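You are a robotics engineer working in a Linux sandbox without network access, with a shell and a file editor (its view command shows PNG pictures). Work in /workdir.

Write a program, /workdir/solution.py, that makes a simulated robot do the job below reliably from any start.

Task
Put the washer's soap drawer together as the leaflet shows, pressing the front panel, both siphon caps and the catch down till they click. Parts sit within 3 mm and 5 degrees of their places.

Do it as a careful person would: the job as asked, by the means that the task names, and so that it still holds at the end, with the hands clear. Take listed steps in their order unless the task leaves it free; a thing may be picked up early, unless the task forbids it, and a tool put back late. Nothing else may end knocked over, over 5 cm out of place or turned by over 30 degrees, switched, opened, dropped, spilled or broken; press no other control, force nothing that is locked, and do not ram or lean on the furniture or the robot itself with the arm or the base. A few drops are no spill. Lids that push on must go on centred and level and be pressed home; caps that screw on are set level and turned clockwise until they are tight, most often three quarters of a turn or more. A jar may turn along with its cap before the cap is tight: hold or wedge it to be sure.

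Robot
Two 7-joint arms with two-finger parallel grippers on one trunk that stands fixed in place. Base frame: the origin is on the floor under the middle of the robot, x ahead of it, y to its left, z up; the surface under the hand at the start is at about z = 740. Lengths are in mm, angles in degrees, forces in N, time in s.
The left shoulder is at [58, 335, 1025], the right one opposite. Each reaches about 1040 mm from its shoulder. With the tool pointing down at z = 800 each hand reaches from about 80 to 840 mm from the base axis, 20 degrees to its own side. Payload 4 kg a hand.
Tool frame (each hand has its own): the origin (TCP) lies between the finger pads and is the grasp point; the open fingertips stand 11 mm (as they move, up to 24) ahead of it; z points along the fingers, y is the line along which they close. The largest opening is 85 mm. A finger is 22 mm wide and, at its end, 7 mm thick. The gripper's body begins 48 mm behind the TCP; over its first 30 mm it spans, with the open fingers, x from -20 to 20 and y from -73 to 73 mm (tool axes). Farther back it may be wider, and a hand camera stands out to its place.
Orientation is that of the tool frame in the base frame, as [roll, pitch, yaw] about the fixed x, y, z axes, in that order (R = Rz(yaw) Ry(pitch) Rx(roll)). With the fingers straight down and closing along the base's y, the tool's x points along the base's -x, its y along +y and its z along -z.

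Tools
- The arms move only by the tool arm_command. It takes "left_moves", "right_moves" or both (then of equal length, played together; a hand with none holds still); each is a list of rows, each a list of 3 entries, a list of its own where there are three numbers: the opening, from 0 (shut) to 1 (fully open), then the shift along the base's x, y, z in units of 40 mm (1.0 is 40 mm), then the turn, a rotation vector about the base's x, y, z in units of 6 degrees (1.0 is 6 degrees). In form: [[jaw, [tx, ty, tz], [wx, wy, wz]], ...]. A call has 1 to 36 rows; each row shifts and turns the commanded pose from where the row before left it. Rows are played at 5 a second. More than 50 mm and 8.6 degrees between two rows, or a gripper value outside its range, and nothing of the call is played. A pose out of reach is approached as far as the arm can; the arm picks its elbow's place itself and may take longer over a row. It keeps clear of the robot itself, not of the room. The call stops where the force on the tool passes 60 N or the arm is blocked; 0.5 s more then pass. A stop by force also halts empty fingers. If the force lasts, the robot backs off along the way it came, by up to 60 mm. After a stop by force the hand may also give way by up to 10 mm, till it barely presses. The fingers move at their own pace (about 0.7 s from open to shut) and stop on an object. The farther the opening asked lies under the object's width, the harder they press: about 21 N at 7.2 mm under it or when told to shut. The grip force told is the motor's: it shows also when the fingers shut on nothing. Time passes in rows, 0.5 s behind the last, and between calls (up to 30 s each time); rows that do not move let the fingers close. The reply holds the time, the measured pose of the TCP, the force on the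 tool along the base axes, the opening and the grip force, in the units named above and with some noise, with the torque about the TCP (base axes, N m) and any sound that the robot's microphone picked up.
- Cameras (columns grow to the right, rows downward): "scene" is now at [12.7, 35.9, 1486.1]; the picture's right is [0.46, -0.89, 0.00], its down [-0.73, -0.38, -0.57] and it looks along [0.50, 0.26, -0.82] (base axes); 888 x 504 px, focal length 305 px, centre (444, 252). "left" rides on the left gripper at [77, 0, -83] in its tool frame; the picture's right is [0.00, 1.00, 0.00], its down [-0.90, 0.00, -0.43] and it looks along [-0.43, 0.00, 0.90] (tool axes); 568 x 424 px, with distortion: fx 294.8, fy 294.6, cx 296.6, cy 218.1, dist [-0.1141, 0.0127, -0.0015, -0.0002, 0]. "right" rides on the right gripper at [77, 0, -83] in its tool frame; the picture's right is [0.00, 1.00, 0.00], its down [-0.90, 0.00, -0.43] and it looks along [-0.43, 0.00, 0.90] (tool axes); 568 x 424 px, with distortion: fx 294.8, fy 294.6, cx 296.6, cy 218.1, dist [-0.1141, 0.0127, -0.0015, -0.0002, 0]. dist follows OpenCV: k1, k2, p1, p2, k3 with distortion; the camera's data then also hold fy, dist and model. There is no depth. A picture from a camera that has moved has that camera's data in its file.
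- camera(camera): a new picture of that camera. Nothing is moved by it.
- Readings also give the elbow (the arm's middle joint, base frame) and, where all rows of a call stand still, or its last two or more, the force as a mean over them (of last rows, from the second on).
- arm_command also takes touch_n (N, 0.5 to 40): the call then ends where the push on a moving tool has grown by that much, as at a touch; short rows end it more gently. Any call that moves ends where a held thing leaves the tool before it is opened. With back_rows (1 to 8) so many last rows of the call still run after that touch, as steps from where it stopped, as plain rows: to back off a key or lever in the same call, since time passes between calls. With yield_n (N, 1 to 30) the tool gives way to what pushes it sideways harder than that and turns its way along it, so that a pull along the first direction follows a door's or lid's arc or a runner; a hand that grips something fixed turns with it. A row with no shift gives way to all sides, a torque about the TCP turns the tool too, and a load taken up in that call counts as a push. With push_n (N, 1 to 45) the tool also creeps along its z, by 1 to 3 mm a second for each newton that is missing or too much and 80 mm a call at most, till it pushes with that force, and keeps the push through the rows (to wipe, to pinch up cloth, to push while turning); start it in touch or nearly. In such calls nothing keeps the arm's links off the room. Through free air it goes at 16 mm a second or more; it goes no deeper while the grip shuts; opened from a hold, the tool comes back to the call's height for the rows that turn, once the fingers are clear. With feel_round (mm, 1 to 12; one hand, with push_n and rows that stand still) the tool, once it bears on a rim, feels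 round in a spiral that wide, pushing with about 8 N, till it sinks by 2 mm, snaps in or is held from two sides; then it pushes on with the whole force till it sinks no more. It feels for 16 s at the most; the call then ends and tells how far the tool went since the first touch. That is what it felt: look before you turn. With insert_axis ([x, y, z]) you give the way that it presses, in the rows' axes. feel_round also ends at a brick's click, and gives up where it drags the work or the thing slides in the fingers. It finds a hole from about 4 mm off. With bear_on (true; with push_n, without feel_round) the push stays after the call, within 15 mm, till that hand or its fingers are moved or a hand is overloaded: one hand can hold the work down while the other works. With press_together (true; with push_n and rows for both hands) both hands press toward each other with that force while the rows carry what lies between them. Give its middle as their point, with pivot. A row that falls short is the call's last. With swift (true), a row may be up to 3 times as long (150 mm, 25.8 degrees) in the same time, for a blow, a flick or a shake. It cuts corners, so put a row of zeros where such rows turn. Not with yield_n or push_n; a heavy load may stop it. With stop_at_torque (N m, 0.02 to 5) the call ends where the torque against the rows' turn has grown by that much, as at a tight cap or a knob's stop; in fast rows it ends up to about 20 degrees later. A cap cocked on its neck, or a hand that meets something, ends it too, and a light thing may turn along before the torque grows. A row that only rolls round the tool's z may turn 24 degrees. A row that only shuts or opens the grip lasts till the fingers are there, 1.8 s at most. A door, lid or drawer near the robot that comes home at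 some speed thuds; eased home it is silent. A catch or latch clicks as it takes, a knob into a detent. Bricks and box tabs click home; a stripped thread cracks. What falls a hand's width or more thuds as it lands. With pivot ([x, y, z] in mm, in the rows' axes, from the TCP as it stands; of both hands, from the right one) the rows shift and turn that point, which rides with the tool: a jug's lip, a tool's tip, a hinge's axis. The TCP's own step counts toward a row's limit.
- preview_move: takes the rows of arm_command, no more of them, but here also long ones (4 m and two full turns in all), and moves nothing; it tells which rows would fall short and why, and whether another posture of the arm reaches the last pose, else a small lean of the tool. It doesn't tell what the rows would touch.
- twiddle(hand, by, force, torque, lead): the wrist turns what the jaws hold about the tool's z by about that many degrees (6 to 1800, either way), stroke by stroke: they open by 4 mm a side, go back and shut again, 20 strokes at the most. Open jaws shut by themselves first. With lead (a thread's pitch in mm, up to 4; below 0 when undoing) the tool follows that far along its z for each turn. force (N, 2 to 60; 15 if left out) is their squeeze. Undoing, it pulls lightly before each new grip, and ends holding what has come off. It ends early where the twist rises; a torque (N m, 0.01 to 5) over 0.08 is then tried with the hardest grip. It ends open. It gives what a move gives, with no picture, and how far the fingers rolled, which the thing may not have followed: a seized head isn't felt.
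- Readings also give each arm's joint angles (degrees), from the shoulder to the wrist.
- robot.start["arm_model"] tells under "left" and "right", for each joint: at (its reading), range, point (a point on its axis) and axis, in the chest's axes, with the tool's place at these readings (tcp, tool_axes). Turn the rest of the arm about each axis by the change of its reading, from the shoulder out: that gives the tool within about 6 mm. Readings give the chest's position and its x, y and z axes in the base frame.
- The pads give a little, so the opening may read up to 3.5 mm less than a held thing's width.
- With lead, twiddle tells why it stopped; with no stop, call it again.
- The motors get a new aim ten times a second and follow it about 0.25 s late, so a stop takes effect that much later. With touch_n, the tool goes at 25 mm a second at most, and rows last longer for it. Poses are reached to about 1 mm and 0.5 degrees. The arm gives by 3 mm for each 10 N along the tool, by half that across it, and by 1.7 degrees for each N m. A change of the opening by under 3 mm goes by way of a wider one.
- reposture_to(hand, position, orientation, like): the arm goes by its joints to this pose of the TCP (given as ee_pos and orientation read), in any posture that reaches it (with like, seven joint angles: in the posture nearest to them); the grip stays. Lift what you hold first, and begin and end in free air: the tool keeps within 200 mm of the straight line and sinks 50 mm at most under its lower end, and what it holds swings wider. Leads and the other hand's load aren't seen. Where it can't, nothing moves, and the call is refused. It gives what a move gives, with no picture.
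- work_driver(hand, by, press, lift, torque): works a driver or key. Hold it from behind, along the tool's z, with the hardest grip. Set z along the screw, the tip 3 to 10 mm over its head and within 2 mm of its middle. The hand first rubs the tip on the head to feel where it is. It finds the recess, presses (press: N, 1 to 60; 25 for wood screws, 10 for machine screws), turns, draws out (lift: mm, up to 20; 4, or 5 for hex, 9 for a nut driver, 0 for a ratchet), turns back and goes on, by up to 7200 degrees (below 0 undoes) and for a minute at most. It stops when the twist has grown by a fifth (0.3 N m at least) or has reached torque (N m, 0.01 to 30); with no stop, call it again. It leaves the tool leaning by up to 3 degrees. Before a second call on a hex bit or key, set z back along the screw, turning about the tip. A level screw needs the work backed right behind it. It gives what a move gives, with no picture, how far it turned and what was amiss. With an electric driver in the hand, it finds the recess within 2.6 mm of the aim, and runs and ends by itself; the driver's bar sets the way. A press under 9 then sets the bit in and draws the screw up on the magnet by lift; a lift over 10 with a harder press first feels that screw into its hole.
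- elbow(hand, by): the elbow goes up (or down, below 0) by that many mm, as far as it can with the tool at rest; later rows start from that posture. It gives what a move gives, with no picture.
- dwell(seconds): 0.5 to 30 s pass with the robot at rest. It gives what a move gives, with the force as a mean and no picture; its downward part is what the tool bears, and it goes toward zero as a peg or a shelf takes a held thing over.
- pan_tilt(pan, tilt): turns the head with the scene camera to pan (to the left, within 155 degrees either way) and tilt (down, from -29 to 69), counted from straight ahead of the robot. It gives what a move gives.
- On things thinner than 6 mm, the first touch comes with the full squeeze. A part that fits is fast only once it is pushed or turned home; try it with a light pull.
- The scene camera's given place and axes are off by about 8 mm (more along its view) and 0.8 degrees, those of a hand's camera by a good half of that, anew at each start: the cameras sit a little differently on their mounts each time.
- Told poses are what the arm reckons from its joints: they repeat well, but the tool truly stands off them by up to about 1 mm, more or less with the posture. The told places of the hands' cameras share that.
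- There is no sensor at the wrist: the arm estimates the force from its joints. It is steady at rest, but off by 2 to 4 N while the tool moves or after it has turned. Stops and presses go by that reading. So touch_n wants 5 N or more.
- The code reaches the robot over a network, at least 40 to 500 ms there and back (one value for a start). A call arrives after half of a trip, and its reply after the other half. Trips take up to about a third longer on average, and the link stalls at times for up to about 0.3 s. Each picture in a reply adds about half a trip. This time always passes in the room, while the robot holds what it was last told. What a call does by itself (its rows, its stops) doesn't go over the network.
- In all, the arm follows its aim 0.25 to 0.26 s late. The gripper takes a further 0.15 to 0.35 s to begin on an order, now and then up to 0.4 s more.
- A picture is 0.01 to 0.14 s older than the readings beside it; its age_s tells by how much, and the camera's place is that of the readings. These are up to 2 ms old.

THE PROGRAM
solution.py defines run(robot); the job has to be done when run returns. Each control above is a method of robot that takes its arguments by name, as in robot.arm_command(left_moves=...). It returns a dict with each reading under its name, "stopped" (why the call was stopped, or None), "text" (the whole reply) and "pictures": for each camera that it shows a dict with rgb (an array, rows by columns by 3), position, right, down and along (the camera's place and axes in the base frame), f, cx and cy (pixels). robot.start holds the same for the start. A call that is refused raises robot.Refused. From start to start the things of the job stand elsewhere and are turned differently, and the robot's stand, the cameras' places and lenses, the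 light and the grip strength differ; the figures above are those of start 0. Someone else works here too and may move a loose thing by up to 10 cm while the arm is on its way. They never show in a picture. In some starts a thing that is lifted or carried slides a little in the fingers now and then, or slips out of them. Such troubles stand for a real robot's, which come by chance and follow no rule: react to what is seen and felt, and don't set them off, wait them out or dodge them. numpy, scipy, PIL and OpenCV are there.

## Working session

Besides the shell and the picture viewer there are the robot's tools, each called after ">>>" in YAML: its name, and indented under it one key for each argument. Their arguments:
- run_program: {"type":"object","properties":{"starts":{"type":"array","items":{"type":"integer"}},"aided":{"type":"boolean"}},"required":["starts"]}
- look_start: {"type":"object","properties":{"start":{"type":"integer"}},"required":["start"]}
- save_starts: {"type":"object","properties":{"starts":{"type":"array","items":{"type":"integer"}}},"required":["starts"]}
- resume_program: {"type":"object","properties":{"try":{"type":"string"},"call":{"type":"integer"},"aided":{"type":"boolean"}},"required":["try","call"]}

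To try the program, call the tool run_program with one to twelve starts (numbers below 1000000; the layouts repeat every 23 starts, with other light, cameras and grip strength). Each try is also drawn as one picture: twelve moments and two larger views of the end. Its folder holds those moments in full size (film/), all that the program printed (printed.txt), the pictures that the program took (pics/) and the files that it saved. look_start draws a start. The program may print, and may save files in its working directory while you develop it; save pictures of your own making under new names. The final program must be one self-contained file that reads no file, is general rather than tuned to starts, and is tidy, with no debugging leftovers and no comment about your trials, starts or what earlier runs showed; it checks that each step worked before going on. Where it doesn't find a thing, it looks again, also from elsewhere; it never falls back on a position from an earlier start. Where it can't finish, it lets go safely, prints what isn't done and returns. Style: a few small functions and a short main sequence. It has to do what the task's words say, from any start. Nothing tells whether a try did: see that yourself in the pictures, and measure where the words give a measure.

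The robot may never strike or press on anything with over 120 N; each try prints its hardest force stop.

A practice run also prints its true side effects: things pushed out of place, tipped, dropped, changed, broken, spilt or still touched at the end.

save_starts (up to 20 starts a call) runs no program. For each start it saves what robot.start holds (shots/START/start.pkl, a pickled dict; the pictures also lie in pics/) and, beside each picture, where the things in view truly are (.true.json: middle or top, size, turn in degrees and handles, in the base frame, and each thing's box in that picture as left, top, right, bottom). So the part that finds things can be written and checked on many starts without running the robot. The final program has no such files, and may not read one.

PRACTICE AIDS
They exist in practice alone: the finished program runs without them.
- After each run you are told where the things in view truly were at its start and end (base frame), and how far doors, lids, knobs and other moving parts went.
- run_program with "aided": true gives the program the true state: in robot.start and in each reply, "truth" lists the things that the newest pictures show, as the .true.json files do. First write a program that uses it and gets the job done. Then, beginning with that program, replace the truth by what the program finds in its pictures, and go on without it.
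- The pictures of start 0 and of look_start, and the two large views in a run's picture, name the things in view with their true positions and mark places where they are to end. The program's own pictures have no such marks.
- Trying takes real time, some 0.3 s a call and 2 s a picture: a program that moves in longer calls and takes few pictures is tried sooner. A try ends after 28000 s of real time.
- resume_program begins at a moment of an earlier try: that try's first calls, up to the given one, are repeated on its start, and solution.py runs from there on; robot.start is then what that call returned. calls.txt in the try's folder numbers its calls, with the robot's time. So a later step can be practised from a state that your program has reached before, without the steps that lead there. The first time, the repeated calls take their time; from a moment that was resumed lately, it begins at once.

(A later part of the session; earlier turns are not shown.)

```bash
cd /workdir && cat src/p1_shapes.py src/p2_things.py
```

```text
"""Puts the washer's soap drawer together in the leaflet's order.

Every part is found by fitting a model of its edges to the pictures of the hand cameras. Before a part
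goes in, it and the drawer body are measured in one and the same picture. Lengths are in mm.
"""
import itertools
import re
from collections import Counter, namedtuple
from contextlib import suppress
from functools import cache, cached_property

import cv2
import numpy as np
from scipy.optimize import differential_evolution, least_squares, minimize
from scipy.spatial.transform import Rotation

TABLE = 740.0
RIM = 56.0
DOWN = np.diag([-1.0, 1.0, -1.0, 1.0])


# ---------------------------------------------------------------- poses (4 x 4 matrices)

def shift(x=0.0, y=0.0, z=0.0):
    pose = np.eye(4)
    pose[:3, 3] = x, y, z
    return pose


def turn(x=0.0, y=0.0, z=0.0):
    """A rotation by this rotation vector, in degrees."""
    pose = np.eye(4)
    pose[:3, :3] = cv2.Rodrigues(np.radians([x, y, z]))[0]
    return pose


def twist(d):
    return shift(*d[3:]) @ turn(*d[:3])


def untwist(pose):
    return np.r_[Rotation.from_matrix(pose[:3, :3]).as_rotvec(degrees=True), pose[:3, 3]]


def inv(pose):
    return np.linalg.inv(pose)


def carry(pose, points):
    return np.asarray(points, float) @ pose[:3, :3].T + pose[:3, 3]


def yaw_of(pose):
    return np.degrees(np.arctan2(pose[1, 0] - pose[0, 1], pose[0, 0] + pose[1, 1]))


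def lean_of(pose):
    return np.degrees(np.arccos(np.clip(pose[2, 2], -1, 1)))


def level(pose):
    return shift(*pose[:2, 3], TABLE) @ turn(z=yaw_of(pose))


def wrap(angle):
    return (angle + 180) % 360 - 180


# ---------------------------------------------------------------- shapes

def both_x(*boxes):
    return [b for x0, x1, *rest in boxes for b in ([x0, x1, *rest], [-x1, -x0, *rest])]


def both_y(*boxes):
    return [b for x0, x1, y0, y1, *rest in boxes for b in ([x0, x1, y0, y1, *rest], [x0, x1, -y1, -y0, *rest])]


def box_corners(boxes):
    return boxes[:, list(itertools.product((0, 1), (2, 3), (4, 5)))]


def box_distance(boxes, points):
    """The distance from each point to the nearest box, below 0 inside."""
    out = np.maximum(boxes[:, 0::2] - points[:, None], points[:, None] - boxes[:, 1::2])
    return (np.linalg.norm(np.maximum(out, 0), axis=2) + np.minimum(out.max(2), 0)).min(1)


def box_hides(boxes, points, eye, beyond=False):
    """Whether a box lies on the ray from the eye to each point (or also beyond the point)."""
    ray = eye - points
    ray = np.where(abs(ray) < 1e-6, 1e-6, ray)[:, None]
    a = (boxes[:, 0::2] + 0.1 - points[:, None]) / ray
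    b = (boxes[:, 1::2] - 0.1 - points[:, None]) / ray
    enter, leave = np.minimum(a, b).max(2), np.maximum(a, b).min(2)
    return ((leave > enter) & (enter < 1) & (beyond | (leave > 0))).any(1)


def box_edges(boxes, spacing):
    """Points along all edges of the boxes, and the axis that each edge runs along."""
    points, axes = [], []
    for box, axis in itertools.product(boxes, range(3)):
        spans = list(box.reshape(3, 2))
        low, high = spans[axis]
        count = max(1, round((high - low) / spacing))
        spans[axis] = low + (np.arange(count) + 0.5) * (high - low) / count
        points += itertools.product(*spans)
        axes += [axis] * (4 * count)
    return np.reshape(points, (-1, 3)), np.array(axes, int)


class Shape:
    """A union of boxes (x0, x1, y0, y1, z0, z1) and upright cylinders (x, y, radius, z0, z1)."""

    def __init__(self, boxes=(), cylinders=(), plain=(), spacing=2.0):
        """Plain boxes take up room, but their edges are too faint to be measured."""
        boxes = np.array(boxes, float).reshape(-1, 6)
        self.cylinders = cylinders
        self.boxes = np.vstack([boxes, np.reshape(plain, (-1, 6))])
        self.solids = np.vstack([self.boxes] + [[x - r, x + r, y - r, y + r, z0, z1] for x, y, r, z0, z1 in cylinders])
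        self.hulls = list(box_corners(self.boxes))
        for x, y, r, z0, z1 in cylinders:
            angles = np.linspace(0, 2 * np.pi, 16, endpoint=False)
            self.hulls.append(np.array([(x + r * np.cos(a), y + r * np.sin(a), z) for a in angles for z in (z0, z1)]))
        self.corners = np.vstack(self.hulls)
        self.middle = (self.corners.min(0) + self.corners.max(0)) / 2
        self.radius = np.linalg.norm(self.corners - self.middle, axis=1).max()
        self.creases = self.find_creases(boxes, spacing)
        self.skin = box_edges(self.solids, 2 * spacing)[0]

    def find_creases(self, boxes, spacing):
        """Points on the outer edges of the boxes, and the normals of the two faces that meet there."""
        if not len(boxes):
            return np.zeros((3, 0, 3))
        points, axes = box_edges(boxes, spacing)
        along, u, v = (np.eye(3)[(axes + k) % 3] for k in range(3))
        quarters = np.array(list(itertools.product((-1, 1), repeat=2)))
        filled = np.transpose([box_distance(self.boxes, points + 0.2 * (a * u + b * v) + 0.01 * along) < 0
                               for a, b in quarters])
        keep = np.flatnonzero(filled.sum(1) == 1)
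        cells = np.c_[np.where(along, points / spacing, points * 2), axes][keep].round()
        outward = -quarters[filled.argmax(1)]
        creases = np.array([points, u * outward[:, :1], v * outward[:, 1:]])
        return creases[:, keep[np.unique(cells, axis=0, return_index=True)[1]]]

    def edges(self, eye):
        """Points on the edges seen from the eye, the edges' directions, and the way into the shape where
        an edge hides what lies behind it (zero where both of its faces show)."""
        creases = [self.creases]
        for x, y, r, z0, z1 in self.cylinders:
            angles = np.linspace(-np.pi, np.pi, int(3 * r), endpoint=False)
            radial = np.c_[np.cos(angles), np.sin(angles), 0 * angles]
            creases += [np.array([(r - 0.2) * radial + [x, y, z], radial, 0 * radial + [0, 0, up]])
                        for z, up in ((z0, -1), (z1, 1))]
            facing = np.arctan2(eye[1] - y, eye[0] - x)
            half = np.arccos(min(1.0, r / np.hypot(eye[0] - x, eye[1] - y)))
            for a in (facing - half, facing + half)[:2 if half > 0.5 else 0]:
                point, *faces = [np.array([np.cos(a + d), np.sin(a + d), 0]) for d in (0, -np.pi / 4, np.pi / 4)]
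                creases += [np.array([r * point + [x, y, z], *faces])[:, None] for z in np.arange(z0 + 2, z1 - 1, 2)]
        points, first, second = np.concatenate(creases, 1)
        showing = sum(((eye - points) * face).sum(1) > 0 for face in (first, second))
        seen = (showing > 0) & ~box_hides(self.boxes, points, eye)
        return points[seen], np.cross(first, second)[seen], (-(first + second) * (showing == 1)[:, None])[seen]


def body_shape():
    """Origin under the middle; the front flange is at -y and the long compartment at -x."""
    walls = [[-91.8, 91.8, -99.9, -97.2, 0, RIM], [-83.9, 83.9, 97.2, 99.9, 0, RIM],
             [-28.9, 28.9, 21.1, 23.9, 0, RIM], [26.1, 83.9, 0.1, 2.9, 0, RIM],
             *both_x([81.2, 83.9, -99.9, 99.9, 0, RIM], [26.1, 28.9, -99.9, 99.9, 0, RIM])]
    boss = [[-11, 11, 46, 78, 0, 61.8], [-14.9, 14.9, 42.1, 81.9, 0, 45.8]]
    ribs = [[x, x + 4, y + dy, y + dy + 3, 0, 54] for x in (-81, -33) for y in (-30, 65) for dy in (-5.5, 2.5)]
    ledges = [*both_x([22, 26, -97, 21, 44, 48]), [29, 33, 3, 97, 44, 48], [77, 81, 3, 97, 44, 48],
              [29, 33, -97, 0, 30, 34], [77, 81, -97, 0, 30, 34]]
    return Shape(walls + boss, [(0, -38, 5.3, 3, 38.3), (55, 50, 5.3, 3, 38.3)],
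                 ribs + ledges + [[-83.9, 83.9, -99.9, 99.9, 0, 3]], spacing=3.0)


def panel_shape():
    """The printed face is at -y; the channels for the body's flange are at +y."""
    return Shape([[-99.8, 99.8, -12.9, 2.6, 0, 65.8], [-99.8, 99.8, -12.9, 7.8, RIM, 65.8],
                  *both_x([93.2, 99.8, -12.9, 12.7, 0, 65.8], [85.5, 99.8, 9.1, 12.7, 0, 65.8])], spacing=3.0)


def grille_shape(length):
    end = length / 2 - 0.6
    return Shape([*both_x([16.6, 25.1, -end, end, 0, 7.4]), *both_y([-25.1, 25.1, end - 8.9, end, 0, 7.4]),
                  [-25.1, 25.1, -17.5, 17.5, 0, 7.4], [-2.8, 2.8, -14.6, 14.6, 0, 25.8]])


def sieve_shape():
    return Shape([*both_x([22.7, 24.8, -47.1, 47.1, 0, 27.8]), *both_y([-24.8, 24.8, 45, 47.1, 0, 27.8]),
                  [-24.8, 24.8, -2, 2, 0, 27.8], [-14.7, 14.7, -2, 2, 0, 43.9]],
                 plain=[[-24.8, 24.8, -47.1, 47.1, 0, 3]])


def plate_shape(teeth):
    """A plate with a tab on top, and teeth of that length at its foot."""
    return Shape([[-24.8, 24.8, -1.8, 1.8, teeth, 49.8], [-12.5, 12.5, -1.8, 1.8, teeth, 69.8]]
                 + [[x - 2.8, x + 2.8, -1.8, 1.8, 0.6, 49.8] for x in range(-22, 23, 11) if teeth])


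def leaflet_shape():
    """A folded sheet that stands on its foot at y = 0 and leans back toward +y."""
    return Shape([[-210, 210, 0.51 * z, 193 - 0.22 * z, z, z + 19] for z in range(0, 265, 19)], spacing=10.0)


def finger_reach(width):
    """How far the fingertips stand ahead of the TCP at this opening."""
    return np.sqrt(57.15 ** 2 - (width / 2 - 4.9) ** 2) - 32.9


def hand_boxes(width):
    """The fingers, their links, the palm, the camera and the wrist, in the tool frame."""
    y, tip = width / 2, finger_reach(width)
    fingers = both_y([-11, 11, y, y + 7.5, tip - 38, tip], [-8, 8, y + 7, y + 14, tip - 40, tip - 9],
                     [-19, 19, y, y + 30, tip - 52, tip - 38], [-20, 20, 0.85 * y, y / 2 + 52, tip - 85, tip - 50])
    return np.array(fingers + [[-20, 20, -y / 4 - 63, y / 4 + 63, -80, -44], [-38, 38, -38, 38, -150, -80],
                               [-60, -38, -18, 18, -125, -85], [30, 70, -48, 48, -175, -145],
                               [-46, 46, -46, 46, -330, -150], [60, 98, -15, 15, -112, -76]], float)


# ---------------------------------------------------------------- the things

GAP = 14.0
ALONG_X, ALONG_Y, ALONG_Z = [(0, 0, 90), (0, 0, 270)], [(0, 0, 0), (0, 0, 180)], [(90, 0, 0), (-90, 0, 0)]
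ALL_ROUND = [(0, 0, yaw) for yaw in range(0, 360, 30)]
UPRIGHT, ON_FACE, ON_SIDE = (0, 0, 0), (90, 0, 0), (0, 90, 0)
FROM_ABOVE, ANY_WAY = range(-24, 65, 8), range(-176, 180, 8)
ACROSS = [tilt for tilt in ANY_WAY if 45 < abs(tilt) < 135]

# How far a thing's lean and height may be off: flat on the table, in the holder, or lying on other things.
FLAT, LEANING, PERCHED = (0.05, 0.2), (1.5, 0.2), (3.0, 2.5)

# The fingers close along the thing's y as turned by each of the frames, with their pads' middles at the point.
Grip = namedtuple('Grip', 'frames width point cost tilts', defaults=(0, FROM_ABOVE))

# A dark spot on the face with this normal tells which way round a part lies: points on it and points beside it.
Mark = namedtuple('Mark', 'normal dark pale')


def ring(x, y):
    return np.array([(x * np.cos(a), y * np.sin(a), 0) for a in np.radians(range(0, 360, 30))])


BORE = Mark((0, 0, -1), ring(4, 4), ring(8.3, 8.3))
HOLLOW = Mark((0, 0, -1), ring(5, 8), [(x, y, 0) for x in (-13.2, 13.2) for y in (-18, -9, 0, 9, 18)])
HANDLE = Mark((0, -1, 0), [(x, -12.9, 17) for x in range(-40, 41, 20)], [(x, -12.9, 32) for x in range(-40, 41, 20)])


class Thing:
    """A thing on the table, which looks the same at each of its turns; its pose is None until it is found."""

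    def __init__(self, name, colour, shape, grips=(), turns=(0, 180), pose=None):
        self.name, self.colour, self.shape, self.grips, self.turns = name, colour, shape, grips, turns
        self.pose, self.play = pose, FLAT

    def grasp(self, grip, frame, tilt):
        """The tool's pose on the thing. The fingertips end at most 9 past the point; where the thing may be
        lying, they also end short of its far sides."""
        tool = shift(*grip.point) @ turn(*frame) @ turn(y=tilt) @ DOWN
        tips, heading = carry(tool, [(-11, 0, 9), (11, 0, 9)]), np.sign(tool[:3, 2].round(2))
        ends = (heading * self.shape.corners).max(0) - 0.3
        beyond = (heading * tips).max(0) - np.minimum(heading * grip.point + 9, ends)
        back = -heading * np.maximum(beyond, 0) * ([0, 0, 1] if grip.tilts is FROM_ABOVE else 1)
        return shift(*back) @ tool @ shift(z=9 - finger_reach(grip.width))

    @cached_property
    def grasps(self):
        """Each way to hold the thing: its cost, the width, and the tool's pose on the thing."""
        return [(grip.cost, grip.width, self.grasp(grip, frame, tilt))
                for grip in self.grips for frame in grip.frames for tilt in grip.tilts]

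    def resting(self, x, y, rotation, lift=0.0):
        """The pose with the middle over this place and the lowest corner lifted so far off the table."""
        pose = rotation @ shift(*-self.shape.middle)
        return shift(x, y, TABLE + lift - carry(pose, self.shape.corners)[:, 2].min()) @ pose


class Part(Thing):
    """A thing that goes straight down, over the length of its stroke, into its seat in the body. On the way
    it keeps to one side of its play, by the nudge along y, where that makes room for a finger. The rests are
    the ways it can lie on the table; a part with a foot stands in the holder, that high over the table."""

    def __init__(self, name, colour, shape, seat, stroke, grips, rests, clicks=False, nudge=0.0, foot=0.0,
                 mark=None, turns=(0, 180)):
        super().__init__(name, colour, shape, grips, turns)
        self.seat, self.stroke, self.rests, self.clicks = shift(*seat), stroke, rests, clicks
        self.nudge, self.foot, self.mark, self.seated, self.astray = nudge, foot, mark, False, False


def make_parts():
    """The parts in the order of the leaflet's steps."""
    cap = dict(shape=Shape(cylinders=[(0, 0, 10.4, 0, 36)]), stroke=30.5, clicks=True, turns=range(0, 360, 30),
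               grips=[Grip(ALL_ROUND, 20.6, (0, 0, 28)), Grip(ALL_ROUND, 20.6, (0, 0, 26), 15, ANY_WAY),
                      Grip(ALONG_Z, 36, (0, 0, 18), 25, ANY_WAY)], rests=[UPRIGHT, ON_FACE], mark=BORE)
    grille = dict(stroke=8, rests=[UPRIGHT], grips=[Grip(ALONG_X, 6, (0, 0, 19.5)), Grip(ALONG_Y, 30, (0, 0, 19.5), 6),
                                                    Grip(ALONG_X, 50.4, (0, 0, 5), 30, ANY_WAY)])
    plate = dict(stroke=51, foot=6, rests=[ON_FACE],
                 grips=[Grip(ALONG_X, 26, (0, 0, 65)), Grip(ALONG_Y, 4, (0, 0, 65), 6),
                        Grip(ALONG_X, 26, (0, 0, 63), 15, (-40, -32, -24, 24, 32, 40)),
                        Grip(ALONG_X, 50, (0, 0, 38), 15, ANY_WAY), Grip(ALONG_X, 26, (0, 0, 62), 20, ACROSS),
                        Grip(ALONG_X, 50, (0, 0, 10), 25, ACROSS), Grip(ALONG_Z, 70, (0, 0, 35), 25, ANY_WAY)])
    return [
        Part('front panel', 'white', panel_shape(), (0, -104.7, 0.8), 56, clicks=True, nudge=3.2, turns=(0,),
             grips=[Grip([(0, 0, 0)], 20.6, (-9, -2.6, 58)), Grip([(0, 0, 180)], 20.6, (9, -2.6, 58)),
                    Grip(ALONG_Z, 65.8, (0, -5, 33), 15, ANY_WAY),
                    *(Grip(ALONG_Z, 65.8, (x, y, 33), 30, ANY_WAY) for x in (-25, 25) for y in (-13, 4))],
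             rests=[UPRIGHT, ON_FACE, ON_SIDE, (-90, 0, 0), (0, -90, 0)], mark=HANDLE),
        Part('yellow siphon cap', 'yellow', seat=(55, 50, 8), **cap),
        Part('blue siphon cap', 'blue', seat=(0, -38, 8), **cap),
        Part('yellow grille', 'yellow', grille_shape(93), (55, 50, 48), **grille),
        Part('blue grille', 'blue', grille_shape(117), (0, -38, 48), **grille),
        Part('powder comb', 'green', plate_shape(36), (-55, 65, 4), **plate),
        Part('liquid gate', 'teal', plate_shape(0), (-55, -30, 4), **plate),
        Part('tablet sieve', 'grey', sieve_shape(), (55, -48.5, 34), 22, rests=[UPRIGHT, ON_FACE, ON_SIDE],
             grips=[Grip(ALONG_Y, 4, (0, 0, 39.5)), Grip(ALONG_X, 30, (0, 0, 39.5), 6),
                    Grip(ALONG_X, 50, (0, 0, 14), 25, ANY_WAY), Grip(ALONG_Y, 4, (0, 0, 37), 25, ANY_WAY)]),
        Part('release catch', 'orange', Shape([[-14.8, 14.8, -19.8, 19.8, 0, 21.6]]), (0, 62, 46), 16, clicks=True,
             grips=[Grip(ALONG_X, 30, (0, 0, 21.5)), Grip(ALONG_Y, 40, (0, 0, 21.5), 6),
                    Grip(ALONG_X, 30, (0, 0, 11), 25, ANY_WAY), Grip(ALONG_Y, 40, (0, 0, 11), 25, ANY_WAY),
                    Grip(ALONG_Z, 22, (0, 0, 11), 25, ANY_WAY)], rests=[UPRIGHT, ON_FACE, ON_SIDE], mark=HOLLOW)]


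def make_holder(pose=None):
    return Thing('holder', 'wood', Shape([[-30, 30, -40, 40, 0, 26]]), pose=pose)


class Scene:
    def __init__(self, robot):
        self.robot, self.views, self.edge = robot, [], 0.0
        self.arms = [Arm(robot, side) for side in ('left', 'right')]
        self.parts, self.holder = make_parts(), make_holder()
        self.body = Thing('drawer body', 'white', body_shape(), turns=(0,),
                          grips=[Grip(ALONG_X, 3, (-27.5, 0, 58.7)), Grip(ALONG_X, 3, (-82.5, 19, 51))])
        self.leaflet = Thing('leaflet', 'white', leaflet_shape())

    def others(self, *left_out):
        things = [self.body, self.holder, self.leaflet] + self.parts
        return [thing for thing in things if thing.pose is not None and thing not in left_out]

    def clutter(self, *left_out):
        """Points on the edges of all things."""
        return np.vstack([np.zeros((0, 3))] + [carry(t.pose, t.shape.skin) for t in self.others(*left_out)])

    def ceiling(self, *left_out):
        """A height that is clear of all things but the leaflet."""
        things = self.others(self.leaflet, *left_out, *(arm.load for arm in self.arms))
        return max([TABLE + 90] + [carry(t.pose, t.shape.corners)[:, 2].max() + 11 for t in things])

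    def seat(self, part):
        return self.body.pose @ part.seat

    def seated(self):
        return [part for part in self.parts if part.seated]

    def holding(self, part):
        return next((arm for arm in self.arms if arm.load is part), None)

    def place(self, thing, pose):
        """Notes a thing's pose; the seated parts go with the body."""
        thing.pose = pose
        for part in self.seated():
            part.pose = self.seat(part)
```

```bash
cd /workdir && cat src/p3_see.py
```

```text
# ---------------------------------------------------------------- pictures

CAMERA = shift(77, 0, -83) @ turn(y=-25.5) @ turn(z=90)
WOOD = (0.33, 0.37)
TINTS = {'wood': [WOOD, (0.25, 0.25), (0.35, 0.5), (0.2, 0.38)], 'white': [(0, 0)],
         'orange': [(0.62, 1.1), (0.52, 0.58), (0.47, 0.36), (0.45, 0.78)], 'yellow': [(0.14, 1.3), (0.1, 0.78)],
         'blue': [(-0.5, -0.62), (-0.15, -0.4)], 'teal': [(-0.9, -0.04), (-0.5, 0.03)], 'green': [(-0.65, 0.65), (-0.3, 0.53)]}


def tint_of(rgb):
    logs = np.log(rgb + 4)
    return logs[..., :2] - logs[..., 1:]


def sample(image, pixels):
    pixels = pixels.astype(np.float32)
    return cv2.remap(image, pixels[..., 0], pixels[..., 1], cv2.INTER_LINEAR, borderMode=cv2.BORDER_REPLICATE)


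class View:
    """A picture of a hand camera, with the hand as it stood."""

    def __init__(self, arm, picture):
        self.arm, self.tool, self.width = arm, arm.pose, arm.width
        self.rgb = picture['rgb'].astype(np.float32)
        self.size = np.array(self.rgb.shape[1::-1])
        self.lens = np.array([[picture['f'], 0, picture['cx']], [0, picture['fy'], picture['cy']], [0, 0, 1]])
        self.distortion = np.array(picture['dist'], float)

    @property
    def camera(self):
        return self.tool @ self.arm.mount

    def project(self, points, pose=np.eye(4)):
        """The pixels of points given in the frame of the pose; points out of sight land outside the picture."""
        local = carry(inv(self.camera) @ pose, points)
        x, y = local[..., 0] / np.maximum(local[..., 2], 1.0), local[..., 1] / np.maximum(local[..., 2], 1.0)
        k1, k2, p1, p2 = self.distortion[:4]
        r2 = np.minimum(x * x + y * y, 2.5)
        scale = 1 + k1 * r2 + k2 * r2 * r2 + 2 * np.clip(p1 * y + p2 * x, -0.01, 0.01)
        return np.stack([x * scale + p2 * r2, y * scale + p1 * r2], -1) * self.lens.diagonal()[:2] + self.lens[:2, 2]

    def at_height(self, pixels, z):
        """Where the rays through these pixels come down to that height."""
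        flat = cv2.undistortPoints(np.array(pixels, float).reshape(-1, 1, 2), self.lens, self.distortion)[:, 0]
        eye, rays = self.camera[:3, 3], np.c_[flat, np.ones(len(flat))] @ self.camera[:3, :3].T
        return eye + rays * (z - eye[2]) / np.minimum(rays[:, 2:], -0.05)

    def over_table(self, edge):
        """The pixels that have the table behind them."""
        x, y, _ = self.at_height(np.indices(self.size).T, TABLE).T
        return ((x > edge) & (x < 1100) & (abs(y) < 590)).reshape(self.size[::-1])

    def frames(self, pixels):
        return (pixels > 4).all(-1) & (pixels < self.size - 5).all(-1)

    def shows(self, points, others=()):
        """Which points lie in the picture and are hidden neither by the hand nor by the other things."""
        seen, eye = self.frames(self.project(points)), self.camera[:3, 3]
        for boxes, pose in [(hand_boxes(self.width)[:8], self.tool)] + [(t.shape.solids, t.pose) for t in others]:
            back = inv(pose)
            seen[seen] = ~box_hides(boxes + [-1.2, 1.2] * 3, carry(back, points[seen]), carry(back, eye))
        return seen

    def bare(self, points):
        """Whether only the table's wood shows at these points."""
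        pixels = self.project(points)
        return self.frames(pixels).all() and sample(np.float32(self.colours['wood']), pixels[None]).mean() > 0.9

    def outline(self, hulls, pose):
        """The pixels that a shape covers."""
        mask = np.zeros(self.rgb.shape[:2], np.uint8)
        pixels = (np.clip(self.project(np.vstack(hulls), pose), -3000, 3000) * 8).round().astype(np.int32)
        for part in np.split(pixels, np.cumsum([len(hull) for hull in hulls])[:-1]):
            cv2.fillConvexPoly(mask, cv2.convexHull(part), 1, shift=3)
        return mask

    def covered(self, things):
        """The pixels that the fingers or these things cover."""
        mask = self.outline(box_corners(hand_boxes(self.width)[:8]), self.tool)
        for thing in things:
            mask |= self.outline(thing.shape.hulls, thing.pose)
        return cv2.dilate(mask, np.ones((5, 5))) > 0

    @cached_property
    def colours(self):
        """A mask for each colour, told by its tint and brightness beside those of the table's wood."""
        smooth = cv2.GaussianBlur(self.rgb, (0, 0), 0.7)
        tint, light = tint_of(smooth) - np.float32(self.arm.cast), smooth.mean(2)
        nearest = np.argmin([np.min([(tint[..., 0] - a) ** 2 + (tint[..., 1] - b) ** 2 for a, b in tints], 0)
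                             for tints in TINTS.values()], 0)
        masks = {colour: nearest == i for i, colour in enumerate(TINTS)}
        light /= np.median(light[masks['wood']]) if masks['wood'].any() else 100
        pale, patch = masks['white'], np.ones((9, 9))
        return masks | {'white': pale & (light > 0.8), 'grey': pale & (light < 1.3), 'orange': masks['orange'] & (light > 0.55),
                        'bright': cv2.morphologyEx(np.uint8(pale & (light > 1.3)), cv2.MORPH_OPEN, patch) > 0,
                        'slate': cv2.blur(np.float32(pale & (light < 0.9) & (tint.sum(2) < -0.02)), patch.shape) > 0.4}


def colour_cast(views):
    """How far a camera's tints are off, from the wood that fills most of the table."""
    spots = np.array(list(itertools.product(range(420, 720, 8), range(-500, 500, 8), [TABLE])))
    tints = np.vstack([tint_of(sample(v.rgb, v.project(spots[v.shows(spots)])[None])[0]) for v in views])
    return np.median(tints[tints.sum(1) > np.percentile(tints.sum(1), 30)], 0) - WOOD


# ---------------------------------------------------------------- measuring by edges

STANDS_OUT = {'white': (0.3, 0.5, 0.9), 'yellow': (0.2, 0.8, -1), 'blue': (-0.8, -0.2, 1), 'orange': (1.2, -0.6, -0.6),
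              'green': (-0.9, 1.4, -0.5), 'teal': (-1, 0.5, 0.5)}


def probe(view, thing, pose, pivot, others, reach):
    """For each edge point in sight: how its pixel moves across the edge with each of the six ways to move
    about the pivot, how sharply the picture changes there, in half pixels from -reach to reach, and whether
    the point lies on an outline."""
    eye = carry(inv(pose), view.camera[:3, 3])
    points, along, inward = thing.shape.edges(eye)
    if thing.colour != 'white':
        inward[box_hides(thing.shape.boxes, points, eye, beyond=True)] = 0
    pixels = view.project(points, pose)
    tangent, inward = (view.project(points + 0.5 * way, pose) - pixels for way in (along, inward))
    length = np.linalg.norm(tangent, axis=1)
    keep = view.shows(carry(pose, points), others) & (length > 0.15)
    if not keep.any():
        return np.zeros((0, 6)), np.zeros((0, 4 * reach + 1)), np.zeros(0, bool)
    points, pixels, tangent = carry(inv(pivot) @ pose, points[keep]), pixels[keep], tangent[keep] / length[keep, None]
    normal = tangent[:, ::-1] * [-1, 1]
    slopes = [((view.project(points, pivot @ twist(0.01 * e)) - pixels) * normal).sum(1) / 0.01 for e in np.eye(6)]
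    across = pixels[:, None] + np.arange(-reach - 0.5, reach + 0.6, 0.5)[:, None] * normal[:, None]
    profile = sum(sample(view.rgb, across + k * tangent[:, None]) for k in (-1, 0, 1)) / 3
    change, side = profile[:, 2:] - profile[:, :-2], np.sign((inward[keep] * normal).sum(1))[:, None]
    if thing.colour not in STANDS_OUT:
        return np.transpose(slopes), np.linalg.norm(change, axis=2) * np.where(side, 1.0, 0.5), side[:, 0] != 0
    change = change @ STANDS_OUT[thing.colour]
    return np.transpose(slopes), np.where(side, np.maximum(change * side, 0), 0.4 * abs(change)), side[:, 0] != 0


def best_try(slopes, worth, leeway):
    """Of many small moves within the leeway, the one that lays the most edge points on edges."""
    rng, best = np.random.default_rng(0), np.zeros(6)
    stride = 1 + len(slopes) // 700
    slopes, worth = slopes[::stride], worth[::stride]
    for spread, count in ((1, 4000), (0.3, 800), (0.1, 300)):
        tries = np.vstack([best, best + rng.uniform(-spread, spread, (count, 6)) * leeway])
        columns = np.clip(2 * slopes @ tries.T + worth.shape[1] / 2, 0, worth.shape[1] - 1).astype(int)
        best = tries[np.take_along_axis(worth, columns, 1).sum(0).argmax()]
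    return best


def nearest_edges(sharpness, reach):
    """For each edge point the offset to the likeliest edge, and how far that edge is to be trusted."""
    before, here, after = sharpness[:, :-2], sharpness[:, 1:-1], sharpness[:, 2:]
    steps = np.arange(-reach + 0.5, reach, 0.5)
    worth = ((here >= before) & (here > after)) * np.sqrt(here) * np.exp(-(steps / reach) ** 2 * 1.4)
    pick = np.arange(len(here)), worth.argmax(1)
    offset = steps[pick[1]] + 0.25 * (before - after)[pick] / np.minimum(before - 2 * here + after, -1e-6)[pick]
    trust = (worth[pick] > 0) * np.clip((here[pick] - 3) / 10, 0, 1)
    return np.where(trust > 0, offset, 0), trust


def fit(thing, pose, views, others, leeway, pivot=None):
    """The pose that lays the thing's edges on those in the views, and the share of its outlines that then match.
    The leeway (three turns, three shifts) is how far the given pose may be off about the pivot."""
    pivot = shift(*carry(pose, thing.shape.middle)) if pivot is None else pivot
    leeway, moved, match = np.array(leeway, float), np.zeros(6), 0.0
    for reach in (20, 3, 2, 2, 2):
        now = pivot @ twist(moved)
        probes = [probe(view, thing, now @ inv(pivot) @ pose, now, others, reach) for view in views]
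        slopes, sharpness, outline = (np.concatenate(column) for column in zip(*probes))
        if outline.sum() < 12:
            return pose, 0.0
        if reach == 20:
            moved = best_try(slopes, sharpness / (sharpness + 15) * np.where(outline, 1, 0.5)[:, None], leeway)
            continue
        offset, trust = nearest_edges(sharpness, reach)
        match = np.mean((trust * (abs(offset) < 0.5 + 0.3 * np.linalg.norm(slopes[:, 3:], axis=1)))[outline])
        weight = trust * np.where(outline, 2, 0.7) / (1 + (offset / (0.3 * reach)) ** 2) ** 2 * min(1, 300 / len(trust))
        step = np.linalg.solve(slopes.T @ (slopes * weight[:, None]) + np.diag(leeway ** -2.0),
                               slopes.T @ (weight * offset) - moved / leeway ** 2)
        moved = untwist(twist(moved) @ twist(step))
    return pivot @ twist(moved) @ inv(pivot) @ pose, match


def calibrate(arm, body, views, others):
    """Corrects the camera's place on the hand, so that the body stands still on the table in all views."""
    start = body.pose

    def misfit(p, sights):
        arm.mount = CAMERA @ twist(p[:6])
        body.pose = shift(*start[:2, 3] + p[6:8], TABLE) @ turn(z=yaw_of(start) + p[8])
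        gaps = [(view.project(points, body.pose) - pixels).ravel() for view, points, pixels in sights]
        return np.concatenate([gap / np.sqrt(len(gap)) for gap in gaps] + [0.1 * p[:6] / [0.5, 0.5, 0.5, 4, 4, 6]])

    for leeway in ([0.7, 0.7, 2.5, 11, 11, 12], [0.5, 0.5, 1.5, 6, 6, 6], [0.3, 0.3, 0.7, 3, 3, 3]):
        sights = []
        for view in views:
            pose, match = fit(body, body.pose, [view], others, leeway)
            points = body.shape.creases[0][::5]
            points = points[view.shows(carry(pose, points))]
            if match > 0.7 and len(points) > 100:
                sights.append((view, points, view.project(points, pose)))
        error = np.linalg.norm(misfit(least_squares(misfit, np.zeros(9), args=(sights,)).x, sights))
    return len(sights) >= 3 and error < 0.6 * np.sqrt(len(sights))


# ---------------------------------------------------------------- finding

Found = namedtuple('Found', 'score pose play')
FLIPS = [UPRIGHT, (0, 0, 180), (180, 0, 0), (0, 180, 0)]
ON_WHITE = {'white': 'bright', 'grey': 'slate'}


def rim_pattern(shape, yaw, cell):
    """The tops of the body's walls from above, as bright lines."""
    pattern = np.zeros((141, 141), np.float32)
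    for hull in shape.hulls:
        if hull[:, 2].max() == RIM:
            corners = (carry(turn(z=yaw), hull)[:, 1::-1] / cell + 70) * 8
            cv2.fillConvexPoly(pattern, cv2.convexHull(corners.round().astype(np.int32)), 1, shift=3)
    return cv2.GaussianBlur(pattern, (0, 0), 1.0) - cv2.GaussianBlur(pattern, (0, 0), 3.0)


def guess_body(body, views):
    """Seeks the pattern of the body's walls in each view, redrawn as seen from straight above."""
    cell, guesses = 2.0, []
    grid = np.stack(np.meshgrid(np.arange(250, 1020, cell), np.arange(-460, 500, cell), TABLE + RIM, indexing='ij'), -1)[:, :, 0]
    patterns = {yaw: rim_pattern(body.shape, yaw, cell) for yaw in range(0, 360, 3)}
    for view in views:
        light, pixels = np.log(view.rgb[..., 2] + 10), view.project(grid)
        plan = sample(light, pixels)
        clear = view.frames(pixels) * (1 - sample(np.float32(view.covered([])), pixels))
        ridges = np.clip(plan - cv2.medianBlur(plan, 5), 0, 0.15) * clear * sample(np.float32(view.colours['white']), pixels)
        for yaw, pattern in patterns.items():
            _, score, _, (column, row) = cv2.minMaxLoc(cv2.matchTemplate(np.float32(ridges), pattern, cv2.TM_CCORR))
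            guesses.append((score, view, shift(*grid[row + 70, column + 70] - [0, 0, RIM]) @ turn(z=yaw)))
    return max(guesses, key=lambda guess: guess[0])[1:]


def find_edge(views):
    """Where the table begins: at the sharpest step from the pale floor to the wood."""
    xs, darker = np.arange(260, 520, 3.0), 0
    grid = np.stack(np.meshgrid(xs, np.arange(-550, 551, 10), TABLE, indexing='ij'), -1)[:, :, 0]
    for view in views:
        pixels = view.project(grid)
        light, seen = sample(np.log(view.rgb[..., 2] + 10), pixels), view.frames(pixels)
        darker = darker + (np.clip(light[:-2] - light[2:], 0, 0.3) * seen[:-2] * seen[2:]).sum(1)
    return xs[1 + darker.argmax()]


def find_leaflet(views, others):
    """The pose at which the sheet is white and the table in front of it and beside it is not."""
    sheet = [(x, 0.454 * s, 0.891 * s) for x in range(-200, 201, 20) for s in (8, 25, 60, 100, 150)]
    around = [(x, y, 0) for x in range(-200, 201, 20) for y in (-8, -25)]
    around += [(x, 0.454 * s, 0.891 * s) for x in (-245, -220, 220, 245) for s in range(0, 120, 15)]
    points, signs = np.array(sheet + around), np.r_[np.ones(len(sheet)), -np.ones(len(around))]
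    votes = [np.pad(np.float32(1.0 * v.colours['white'] - v.colours['wood'])[1:-1, 1:-1], 1) * ~v.covered(others) for v in views]

    def pose_of(p):
        return shift(p[0], p[1], TABLE) @ turn(z=p[2])

    def misfit(p):
        return -sum(sample(vote, view.project(points, pose_of(p))[None])[0] @ signs for view, vote in zip(views, votes))

    return pose_of(differential_evolution(misfit, [(600, 1050), (-400, 400), (-125, -55)], seed=0, polish=False).x)


def overlap(hulls, pose, sights):
    """How well the shape's outline and the patches of its colour agree, from 0 to 1."""
    both = either = 0
    for view, patch, hidden in sights:
        if view.frames(view.project(hulls[0].mean(0), pose)):
            outline = view.outline(hulls, pose)
            x, y, w, h = cv2.boundingRect(outline)
            pad = 4 + min(w, h) // 3
            near = np.s_[max(y - pad, 0):y + h + pad, max(x - pad, 0):x + w + pad]
            outline = outline[near] > 0
            both += (outline & patch[near]).sum()
            either += (outline | patch[near]).sum() - 0.85 * (outline & hidden[near]).sum()
    return both / max(either, 1)


def sights_of(scene, part, views):
    """For each view the patches of the part's colour, and the pixels where it could be hidden. A part that
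    is astray is also sought on the body, by a colour that stands out there."""
    pale = [thing for thing in scene.others(part) if thing.colour in (part.colour, 'white')]
    alike = [thing for thing in pale if thing.colour != 'white' or thing is scene.leaflet]
    for view in views:
        patch = view.colours[part.colour] & ~view.covered(pale)
        if part.astray:
            patch |= view.colours[ON_WHITE.get(part.colour, part.colour)] & ~view.covered(alike)
        hidden = ~patch & (view.covered(pale) | view.colours['teal'] | view.colours['green'])
        yield view, patch & view.over_table(scene.edge), hidden


def likelihood(part, pose, views, others):
    """How likely the part is this way round: more so if its mark shows where the pose has it, less so if
    the mark is missing there or the part would be upside down."""
    contrasts = []
    for view in views if part.mark else []:
        normal, dark, pale = part.mark
        sight, points = carry(inv(pose), view.camera[:3, 3]) - dark[0], carry(pose, np.vstack([dark, pale]))
        if sight @ normal > sight @ sight / 900 and view.shows(points, others).all():
            light = np.log(sample(view.rgb, view.project(points)[None])[0].mean(1) + 4)
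            contrasts.append(np.median(light[len(dark):]) - np.percentile(light[:len(dark)], 25))
    weight = np.interp(max(contrasts), [0.1, 0.3], [0.6, 1.6]) if contrasts else 1.0
    return weight * (0.85 if lean_of(pose) > 135 else 1)


def guess_poses(part, sights, hulls, rests, lifts):
    """For each patch, rest and height the likeliest (x, y, yaw, height, lean about x, lean about y)."""
    for (view, patch, _), rest, lift in itertools.product(sights, rests, lifts):
        _, _, sizes, middles = cv2.connectedComponentsWithStats(np.uint8(patch))
        height = carry(part.resting(0, 0, turn(*rest), lift), np.vstack(hulls))[:, 2].mean()
        for area, middle in [(area, middle) for area, middle in zip(sizes[1:, 4], middles[1:]) if area > 30]:
            x, y, _ = view.at_height(middle, height)[0]
            expected = max(1, view.outline(hulls, part.resting(x, y, turn(*rest), lift)).sum())
            if 0.2 < area / expected < 4:
                yield [(rest, np.array([x, y, yaw, lift, 0, 0])) for yaw in range(0, 360, 15)]


def search(scene, part, views, rests, lifts, play):
    """The pose that best explains the patches of the part's colour and then its edges."""
    others, free = scene.others(part), 6 if play is PERCHED else 3
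    sights = list(sights_of(scene, part, views))
    hulls = [np.maximum(hull, [-np.inf, -np.inf, 20 if play is LEANING else 0]) for hull in part.shape.hulls]

    def pose_of(rest, p, flip=UPRIGHT):
        return part.resting(p[0], p[1], turn(z=p[2]) @ turn(*p[4:]) @ turn(*rest) @ turn(*flip), abs(p[3]))

    def misfit(guess):
        return -overlap(hulls, pose_of(*guess), sights)

    def refined(guess):
        rest, p = guess
        result = minimize(lambda q: misfit((rest, np.r_[q, p[free:]])), p[:free], method='Nelder-Mead', options=dict(
            initial_simplex=p[:free] + np.eye(free + 1, free) * 1.5 * (free + 2), xatol=0.3, fatol=0.005))
        poses = [pose_of(rest, np.r_[result.x, p[free:]], flip) for flip in FLIPS[:4 if part.astray else 2]]
        around = others + [make_holder(level(poses[0]))] * (play is LEANING)
        lean, height = play if play is PERCHED else FLAT
        fits = [fit(part, pose, views, around, [2 * lean, 2 * lean, 3, 5, 5, 2 * height]) for pose in poses]
        pose, match = max(fits, key=lambda f: f[1] * likelihood(part, f[0], views, others))
        return Found(-result.fun * match, pose, play)

    guesses = sorted((min(turned, key=misfit) for turned in guess_poses(part, sights, hulls, rests, lifts)), key=misfit)
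    return best_of(map(refined, guesses[:2 + 2 * len(rests)]))


def best_of(finds):
    return max(finds, key=lambda found: found.score, default=Found(0.0, None, FLAT))


def find_standing(scene, part, views):
    return search(scene, part, views, [UPRIGHT], [part.foot], LEANING if part.foot else FLAT)


def find_fallen(scene, part, views):
    """Seeks the part standing, lying on the table, and lying anyhow in or on other things; the plainer
    explanation wins unless another fits clearly better."""
    rests = part.rests[:3]
    finds = [find_standing(scene, part, views), search(scene, part, views, rests, [0], FLAT),
             search(scene, part, views, {UPRIGHT, *rests}, [4, 30, 56], PERCHED)]
    return best_of(found._replace(score=found.score * bias) for found, bias in zip(finds, (1.08, 1.0, 0.9)))
```

```bash
cd /workdir && cat src/p4_arms.py src/p5_plan.py
```

```text
# ---------------------------------------------------------------- the arms

ELBOW_UP = [-15, 18, -38, 81, 11, 85, 148]


class Trouble(Exception):
    """A step did not work out."""


def tool_pose(point, yaw, tilt=0.0):
    """Fingers down; at yaw 0 the camera is on the robot's side, and a tilt above 0 lifts it."""
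    return shift(*point) @ turn(z=yaw) @ turn(y=tilt) @ DOWN


def steps(start, goal, stride=40.0, spin=0.0):
    """Even steps from one pose to another, which turn by the spin about the vertical on the way."""
    rest = untwist(inv(start) @ turn(z=-spin) @ goal)[:3]
    count = int(max(np.linalg.norm((goal - start)[:3, 3]) / stride, (np.linalg.norm(rest) + abs(spin)) / 8) + 0.999)
    poses = [turn(z=spin * t) @ start @ turn(*rest * t) for t in np.linspace(0, 1, count + 1)[1:]]
    for pose, point in zip(poses, np.linspace(start[:3, 3], goal[:3, 3], count + 1)[1:]):
        pose[:3, 3] = point
    return poses


class Arm:
    def __init__(self, robot, side):
        self.robot, self.side, self.sign = robot, side, 1 if side == 'left' else -1
        self.shoulder = np.add(robot.start['chest position'], robot.start['arm_model'][side]['point'][1])
        self.rest = tool_pose((400, 520 * self.sign, 1020), 75 * self.sign)
        self.mount, self.cast, self.calibrated = CAMERA, np.zeros(2), False
        self.load, self.span, self.hold, self.taken, self.clicked = None, 0.0, None, None, False
        self.note(robot.start)
        self.opening = min(self.width, 85.0)

    def note(self, reply):
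        self.pose = shift(*reply[f'{self.side}_ee_pos'])
        self.pose[:3, :3] = Rotation.from_euler('xyz', reply[f'{self.side}_orientation'], degrees=True).as_matrix()
        self.width = max(0.0, reply[f'{self.side}_gripper_width'])
        self.force = np.array(reply[f'{self.side}_contact_force'], float)
        for sound in re.findall('snap|click|pop', (reply.get('text') or '').partition('heard')[2]):
            self.clicked = sound != 'pop'
        if self.load:
            self.load.pose = self.pose @ self.hold
        return reply

    def look(self):
        return View(self, self.robot.camera(camera=self.side)['pictures'][self.side])

    def wrist(self, tools):
        """With the elbow up: how far the arm is stretched, the wrist's bend, and its roll from mid-range."""
        stretch = tools[..., :3, 3] - 309 * tools[..., :3, 2] - self.shoulder
        length = np.linalg.norm(stretch, axis=-1, keepdims=True)
        ahead = stretch / length
        up = np.cross(ahead, np.cross([0, 0.3 * self.sign, 1], ahead))
        cosine = np.clip((length ** 2 + 314 ** 2 - 421 ** 2) / (2 * 314 * length), -1, 1)
        forearm = ahead * cosine - up / np.linalg.norm(up, axis=-1, keepdims=True) * np.sqrt(1 - cosine ** 2)
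        x, y, z = (forearm[..., None] * tools[..., :3, :3]).sum(-2).T
        return length[..., 0], np.degrees(np.arccos(np.clip(z, -1, 1))), np.degrees(np.arctan2(y, x))

    def reaches(self, tools, slack=0.0):
        length, bend, roll = self.wrist(tools)
        return (abs(length - 520) < 200 + slack) & (abs(bend - 62.5) < 42.5 + slack) & (abs(roll) < 156 + slack)

    def drawn_in(self, tool, by):
        toward = (self.shoulder - carry(tool, [0, 0, -309]))[:2]
        return shift(*toward / np.linalg.norm(toward) * by) @ tool

    def bulk(self):
        """The boxes of the hand and of its load, each with its pose in the tool frame."""
        load = [(self.load.shape.solids, self.hold)] if self.load else []
        return [(hand_boxes(max(self.opening, self.width)), np.eye(4))] + load

    def follow(self, poses, **options):
        """Plays the poses as rows, from where the tool stands."""
        rows = []
        for last, pose in zip([self.pose] + poses, poses):
            rows.append([self.opening / 85, ((pose - last)[:3, 3] / 40).tolist(), (untwist(pose @ inv(last))[:3] / 6).tolist()])
        for first in range(0, len(rows), 36):
            reply = self.note(self.robot.arm_command(**{f'{self.side}_moves': rows[first:first + 36]}, **options))
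            if self.load and (self.width < self.span - 2.5 or 'left the tool' in (reply['stopped'] or '')):
                part, self.load = self.load, None
                part.astray = True
                raise Trouble(f'the {part.name} slipped out of the fingers')
            if reply['stopped']:
                break
        return reply

    def move(self, goal, stride=40.0, **options):
        return self.follow(steps(self.pose, goal, stride) + [goal], **options)

    def grip(self, opening):
        self.opening = float(np.clip(opening, 0, 85))
        return self.follow([self.pose] * 2)


# ---------------------------------------------------------------- planning

Plan = namedtuple('Plan', 'cost arm width hold goal direct')
REGRASP = 35.0


def lowest(bulk, tool):
    return min(carry(tool @ pose, box_corners(boxes))[..., 2].min() for boxes, pose in bulk)


def clearance(bulk, tool, points):
    """The least distance, up to 30, from the boxes that ride with the tool to the points."""
    gaps = [30.0]
    for boxes, pose in bulk:
        local = carry(inv(tool @ pose), points)
        near = (local > boxes[:, 0::2].min(0) - 30).all(1) & (local < boxes[:, 1::2].max(0) + 30).all(1)
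        gaps.append(box_distance(boxes, local[near]).min(initial=30))
    return min(gaps)


def overhead(bulk, tool, ceiling):
    """The pose raised until the hand and its load are over the ceiling."""
    return shift(z=max(0.0, ceiling - lowest(bulk, tool))) @ tool


def route(scene, arm, bulk, start, goal, ceiling, slack):
    """Poses that lead up, over the parts and round the leaflet, and down to the goal; None if there are none."""
    leaflet = scene.clutter(*scene.others(scene.leaflet))
    ends = [overhead(bulk, tool, ceiling) for tool in (start, goal)]
    short = wrap(yaw_of(goal @ DOWN) - yaw_of(start @ DOWN))
    for upright, by, spin in itertools.product((0, 1), (0, 40, 100, 180, 260), (short, short - np.copysign(360, short))):
        turning = [tool_pose(tool[:3, 3], yaw_of(tool @ DOWN)) for tool in ends] if upright else ends
        first, last = (arm.drawn_in(tool, np.clip(arm.wrist(tool)[0] - 450, 0, by)) for tool in turning)
        middle = steps(ends[0], first) + steps(first, last, 35, spin) + steps(last, ends[1]) + ends[1:]
        middle = [overhead(bulk, tool, ceiling) for tool in middle]
        if arm.reaches(np.array(middle), 6 + slack).all() and all(clearance(bulk, t, leaflet) > 12 - slack for t in middle):
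            return steps(start, ends[0]) + middle[:-1] + steps(ends[1], goal) + [goal] * 2
    return None


def travel(scene, arm, goal):
    routes = (route(scene, arm, arm.bulk(), arm.pose, goal, scene.ceiling(), slack) for slack in (0, 4, 8))
    poses = next(filter(None, routes), None)
    if poses is None:
        raise Trouble(f'the {arm.side} hand finds no way')
    stopped = arm.follow(poses)['stopped']
    if stopped:
        raise Trouble(stopped)


def strain(arm, tools, depths, ceiling, slack):
    """How awkward it is to work at each of these poses, where the hand comes down to that depth, and to
    get there from above; infinite where the arm can't."""
    above = tools.copy()
    above[:, 2, 3] += np.maximum(50, ceiling - depths)
    lean = np.degrees(np.arccos(np.clip(-tools[:, 2, 2], -1, 1)))
    length, _, roll = arm.wrist(tools)
    cost = lean / 2 + np.clip([(length - 600) / 30, (abs(roll) - 110) / 15, -arm.sign * tools[:, 1, 3] / 50], 0, None).sum(0)
    able = arm.reaches(tools, slack) & arm.reaches(above, slack + 6) & (lean < 67 + slack) & (depths > TABLE - 2 - slack / 2)
    return np.where(able, cost, np.inf)


def fingers_fit(tool, width, points, ceiling, margin):
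    """Whether the opened hand has room at this pose and on its way down to it."""
    hand = [(hand_boxes(min(width + GAP, 85)), np.eye(4))]
    rises = np.arange(0, max(ceiling - lowest(hand, tool), 1), 15)
    return all(clearance(hand, shift(z=z) @ tool, points) > margin for z in rises)


def cheapest_way(efforts, costs, starts, goal):
    """From the effort of each grasp at each place: the cost of the best way from one of the starts to the
    goal, and its legs as (grasp, from, to)."""
    to_go = np.where(np.arange(len(efforts)) == goal, 0.0, np.inf)
    for _ in range(4):
        arrivals = efforts + to_go[:, None]
        departures = efforts + arrivals.min(0) + costs + REGRASP
        to_go[goal + 1:] = departures[goal + 1:].min(1, initial=np.inf)
    place = starts[departures[starts].min(1).argmin()]
    total, legs = departures[place].min() - REGRASP, []
    while total < np.inf and place != goal:
        grasp = departures[place].argmin()
        legs.append((grasp, place, arrivals[:, grasp].argmin()))
        place = legs[-1][2]
    return total, legs


def plan_move(scene, thing, start, goal, stops=(), limit=np.inf):
    """The first leg of the easiest way that takes the thing to the goal, if need be set down and grasped anew
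    at some of the stops; None if there is none under the limit. A thing in hand stays in that hand at first."""
    holder, turns = scene.holding(thing), [turn(z=yaw) for yaw in thing.turns]
    ways = [(arm, *grasp) for arm in scene.arms for grasp in thing.grasps]
    fresh = len(ways)
    if holder:
        ways += [(holder, 0, holder.span - 4, t @ inv(holder.hold)) for t in turns]
    places = [start @ t for t in turns] + [goal] + list(stops)
    arms, costs, widths, tools = (np.array(column) for column in zip(*ways))
    corners = np.array([carry(tool, box_corners(hand_boxes(width)).reshape(-1, 3)) for tool, width in zip(tools, widths)])
    slack, ceiling, points = 4.0 * (np.arange(len(ways)) >= fresh), scene.ceiling(thing), scene.clutter(thing)
    efforts = np.full((len(places), len(ways)), np.inf)
    for (i, place), arm in itertools.product(enumerate(places), scene.arms):
        k = (arms == arm) & (tools[:, :3, 2] @ place[2, :3] < -0.3)
        efforts[i, k] = strain(arm, place @ tools[k], (corners[k] @ place[2, :3]).min(1) + place[2, 3], ceiling, slack[k])
    efforts[len(turns) + 1:] += np.array([min(lean_of(stop), 15) for stop in stops]).reshape(-1, 1)
    if holder:
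        efforts[:len(turns)] = np.where(slack > 0, 0, np.inf)

    @cache
    def has_space(k, i):
        own = carry(places[i], thing.shape.skin[:0 if slack[k] else None])
        return fingers_fit(places[i] @ tools[k], widths[k], np.vstack([points, own]),
                           max(ceiling, own[:, 2].max(initial=0)), 1.5 - slack[k] / 2)

    @cache
    def has_way(k, i, j=None):
        """Whether the hand gets with the thing from place i to place j, or else to its rest."""
        bulk = [(hand_boxes(widths[k] + GAP), np.eye(4)), (thing.shape.solids, inv(tools[k]))]
        first = holder.pose if slack[k] and i < len(turns) else places[i] @ tools[k]
        return route(scene, arms[k], bulk, first, arms[k].rest if j is None else places[j] @ tools[k], ceiling, slack[k])

    def flaws(legs):
        ends = [(i, k) for k, *ends in legs for i in ends if not (holder and i < len(turns))]
        yield from ((i, k) for i, k in ends if not has_space(k, i))
        yield from ((i, k) for i, k in ends if thing in scene.parts and not has_way(k, i))
        yield from ((j if j > len(turns) else i, k) for k, i, j in legs if not has_way(k, i, j))

    for _ in range(1500):
        cost, legs = cheapest_way(efforts, costs, np.arange(len(turns)), len(turns))
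        flaw = next(flaws(legs), None) if cost < limit else None
        if cost >= limit:
            break
        if flaw is None:
            k, i, j = legs[0]
            hold = holder.hold if holder else inv(places[i] @ tools[k]) @ start
            return Plan(cost, arms[k], widths[k], hold, places[j] @ tools[k] @ hold, len(legs) == 1)
        efforts[flaw] = np.inf
    return None


def has_room(thing, pose, points, margin):
    return clearance([(thing.shape.solids, np.eye(4))], pose, points) > margin


def free_stops(scene, part):
    """Poses on bare table, in each of the ways that the part can lie."""
    rng, points = np.random.default_rng(0), scene.clutter(part)
    for rest in part.rests:
        places = rng.uniform((scene.edge + 60, -400, 0), (720, 400, 360), (1500, 3))
        poses = (part.resting(x, y, turn(z=yaw) @ turn(*rest) @ turn(z=rng.choice(part.turns))) for x, y, yaw in places)
        yield from itertools.islice((pose for pose in poses if is_free(scene, part, pose, points)), 240 // len(part.rests))


def is_free(scene, part, pose, points):
    middle = carry(pose, part.shape.middle)
    ground = ((carry(pose, part.shape.skin) - middle) * 1.2 + middle) * [1, 1, 0] + [0, 0, TABLE]
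    return (ground[:, 0].min() > scene.edge + 30 and has_room(part, pose, points, 25)
            and any(view.bare(ground) for view in scene.views))


def next_move(scene, part):
    """The plan for the part's way to its seat: straight there, unless setting it down first is much easier."""
    direct = plan_move(scene, part, part.pose, scene.seat(part))
    if direct and (direct.cost < REGRASP + 10 or scene.holding(part)):
        return direct
    limit = direct.cost if direct else np.inf
    return plan_move(scene, part, part.pose, scene.seat(part), list(free_stops(scene, part)), limit) or direct


def lookouts(scene, arm, target, distance):
    """Poses from which the hand's camera faces the target, as (roll of the wrist, tilt, pose)."""
    points, bulk = scene.clutter(arm.load), arm.bulk()
    for yaw, tilt in itertools.product(range(0, 360, 20), (15, 0, -15, 30, 45, -30)):
        tool = tool_pose(target, yaw, tilt) @ shift(0.3 * distance - 77, 0, 83 - 0.95 * distance)
        if arm.reaches(tool) and lowest(bulk, tool) > scene.ceiling() and clearance(bulk, tool, points) > 25:
            yield arm.wrist(tool)[2], tilt, tool
```

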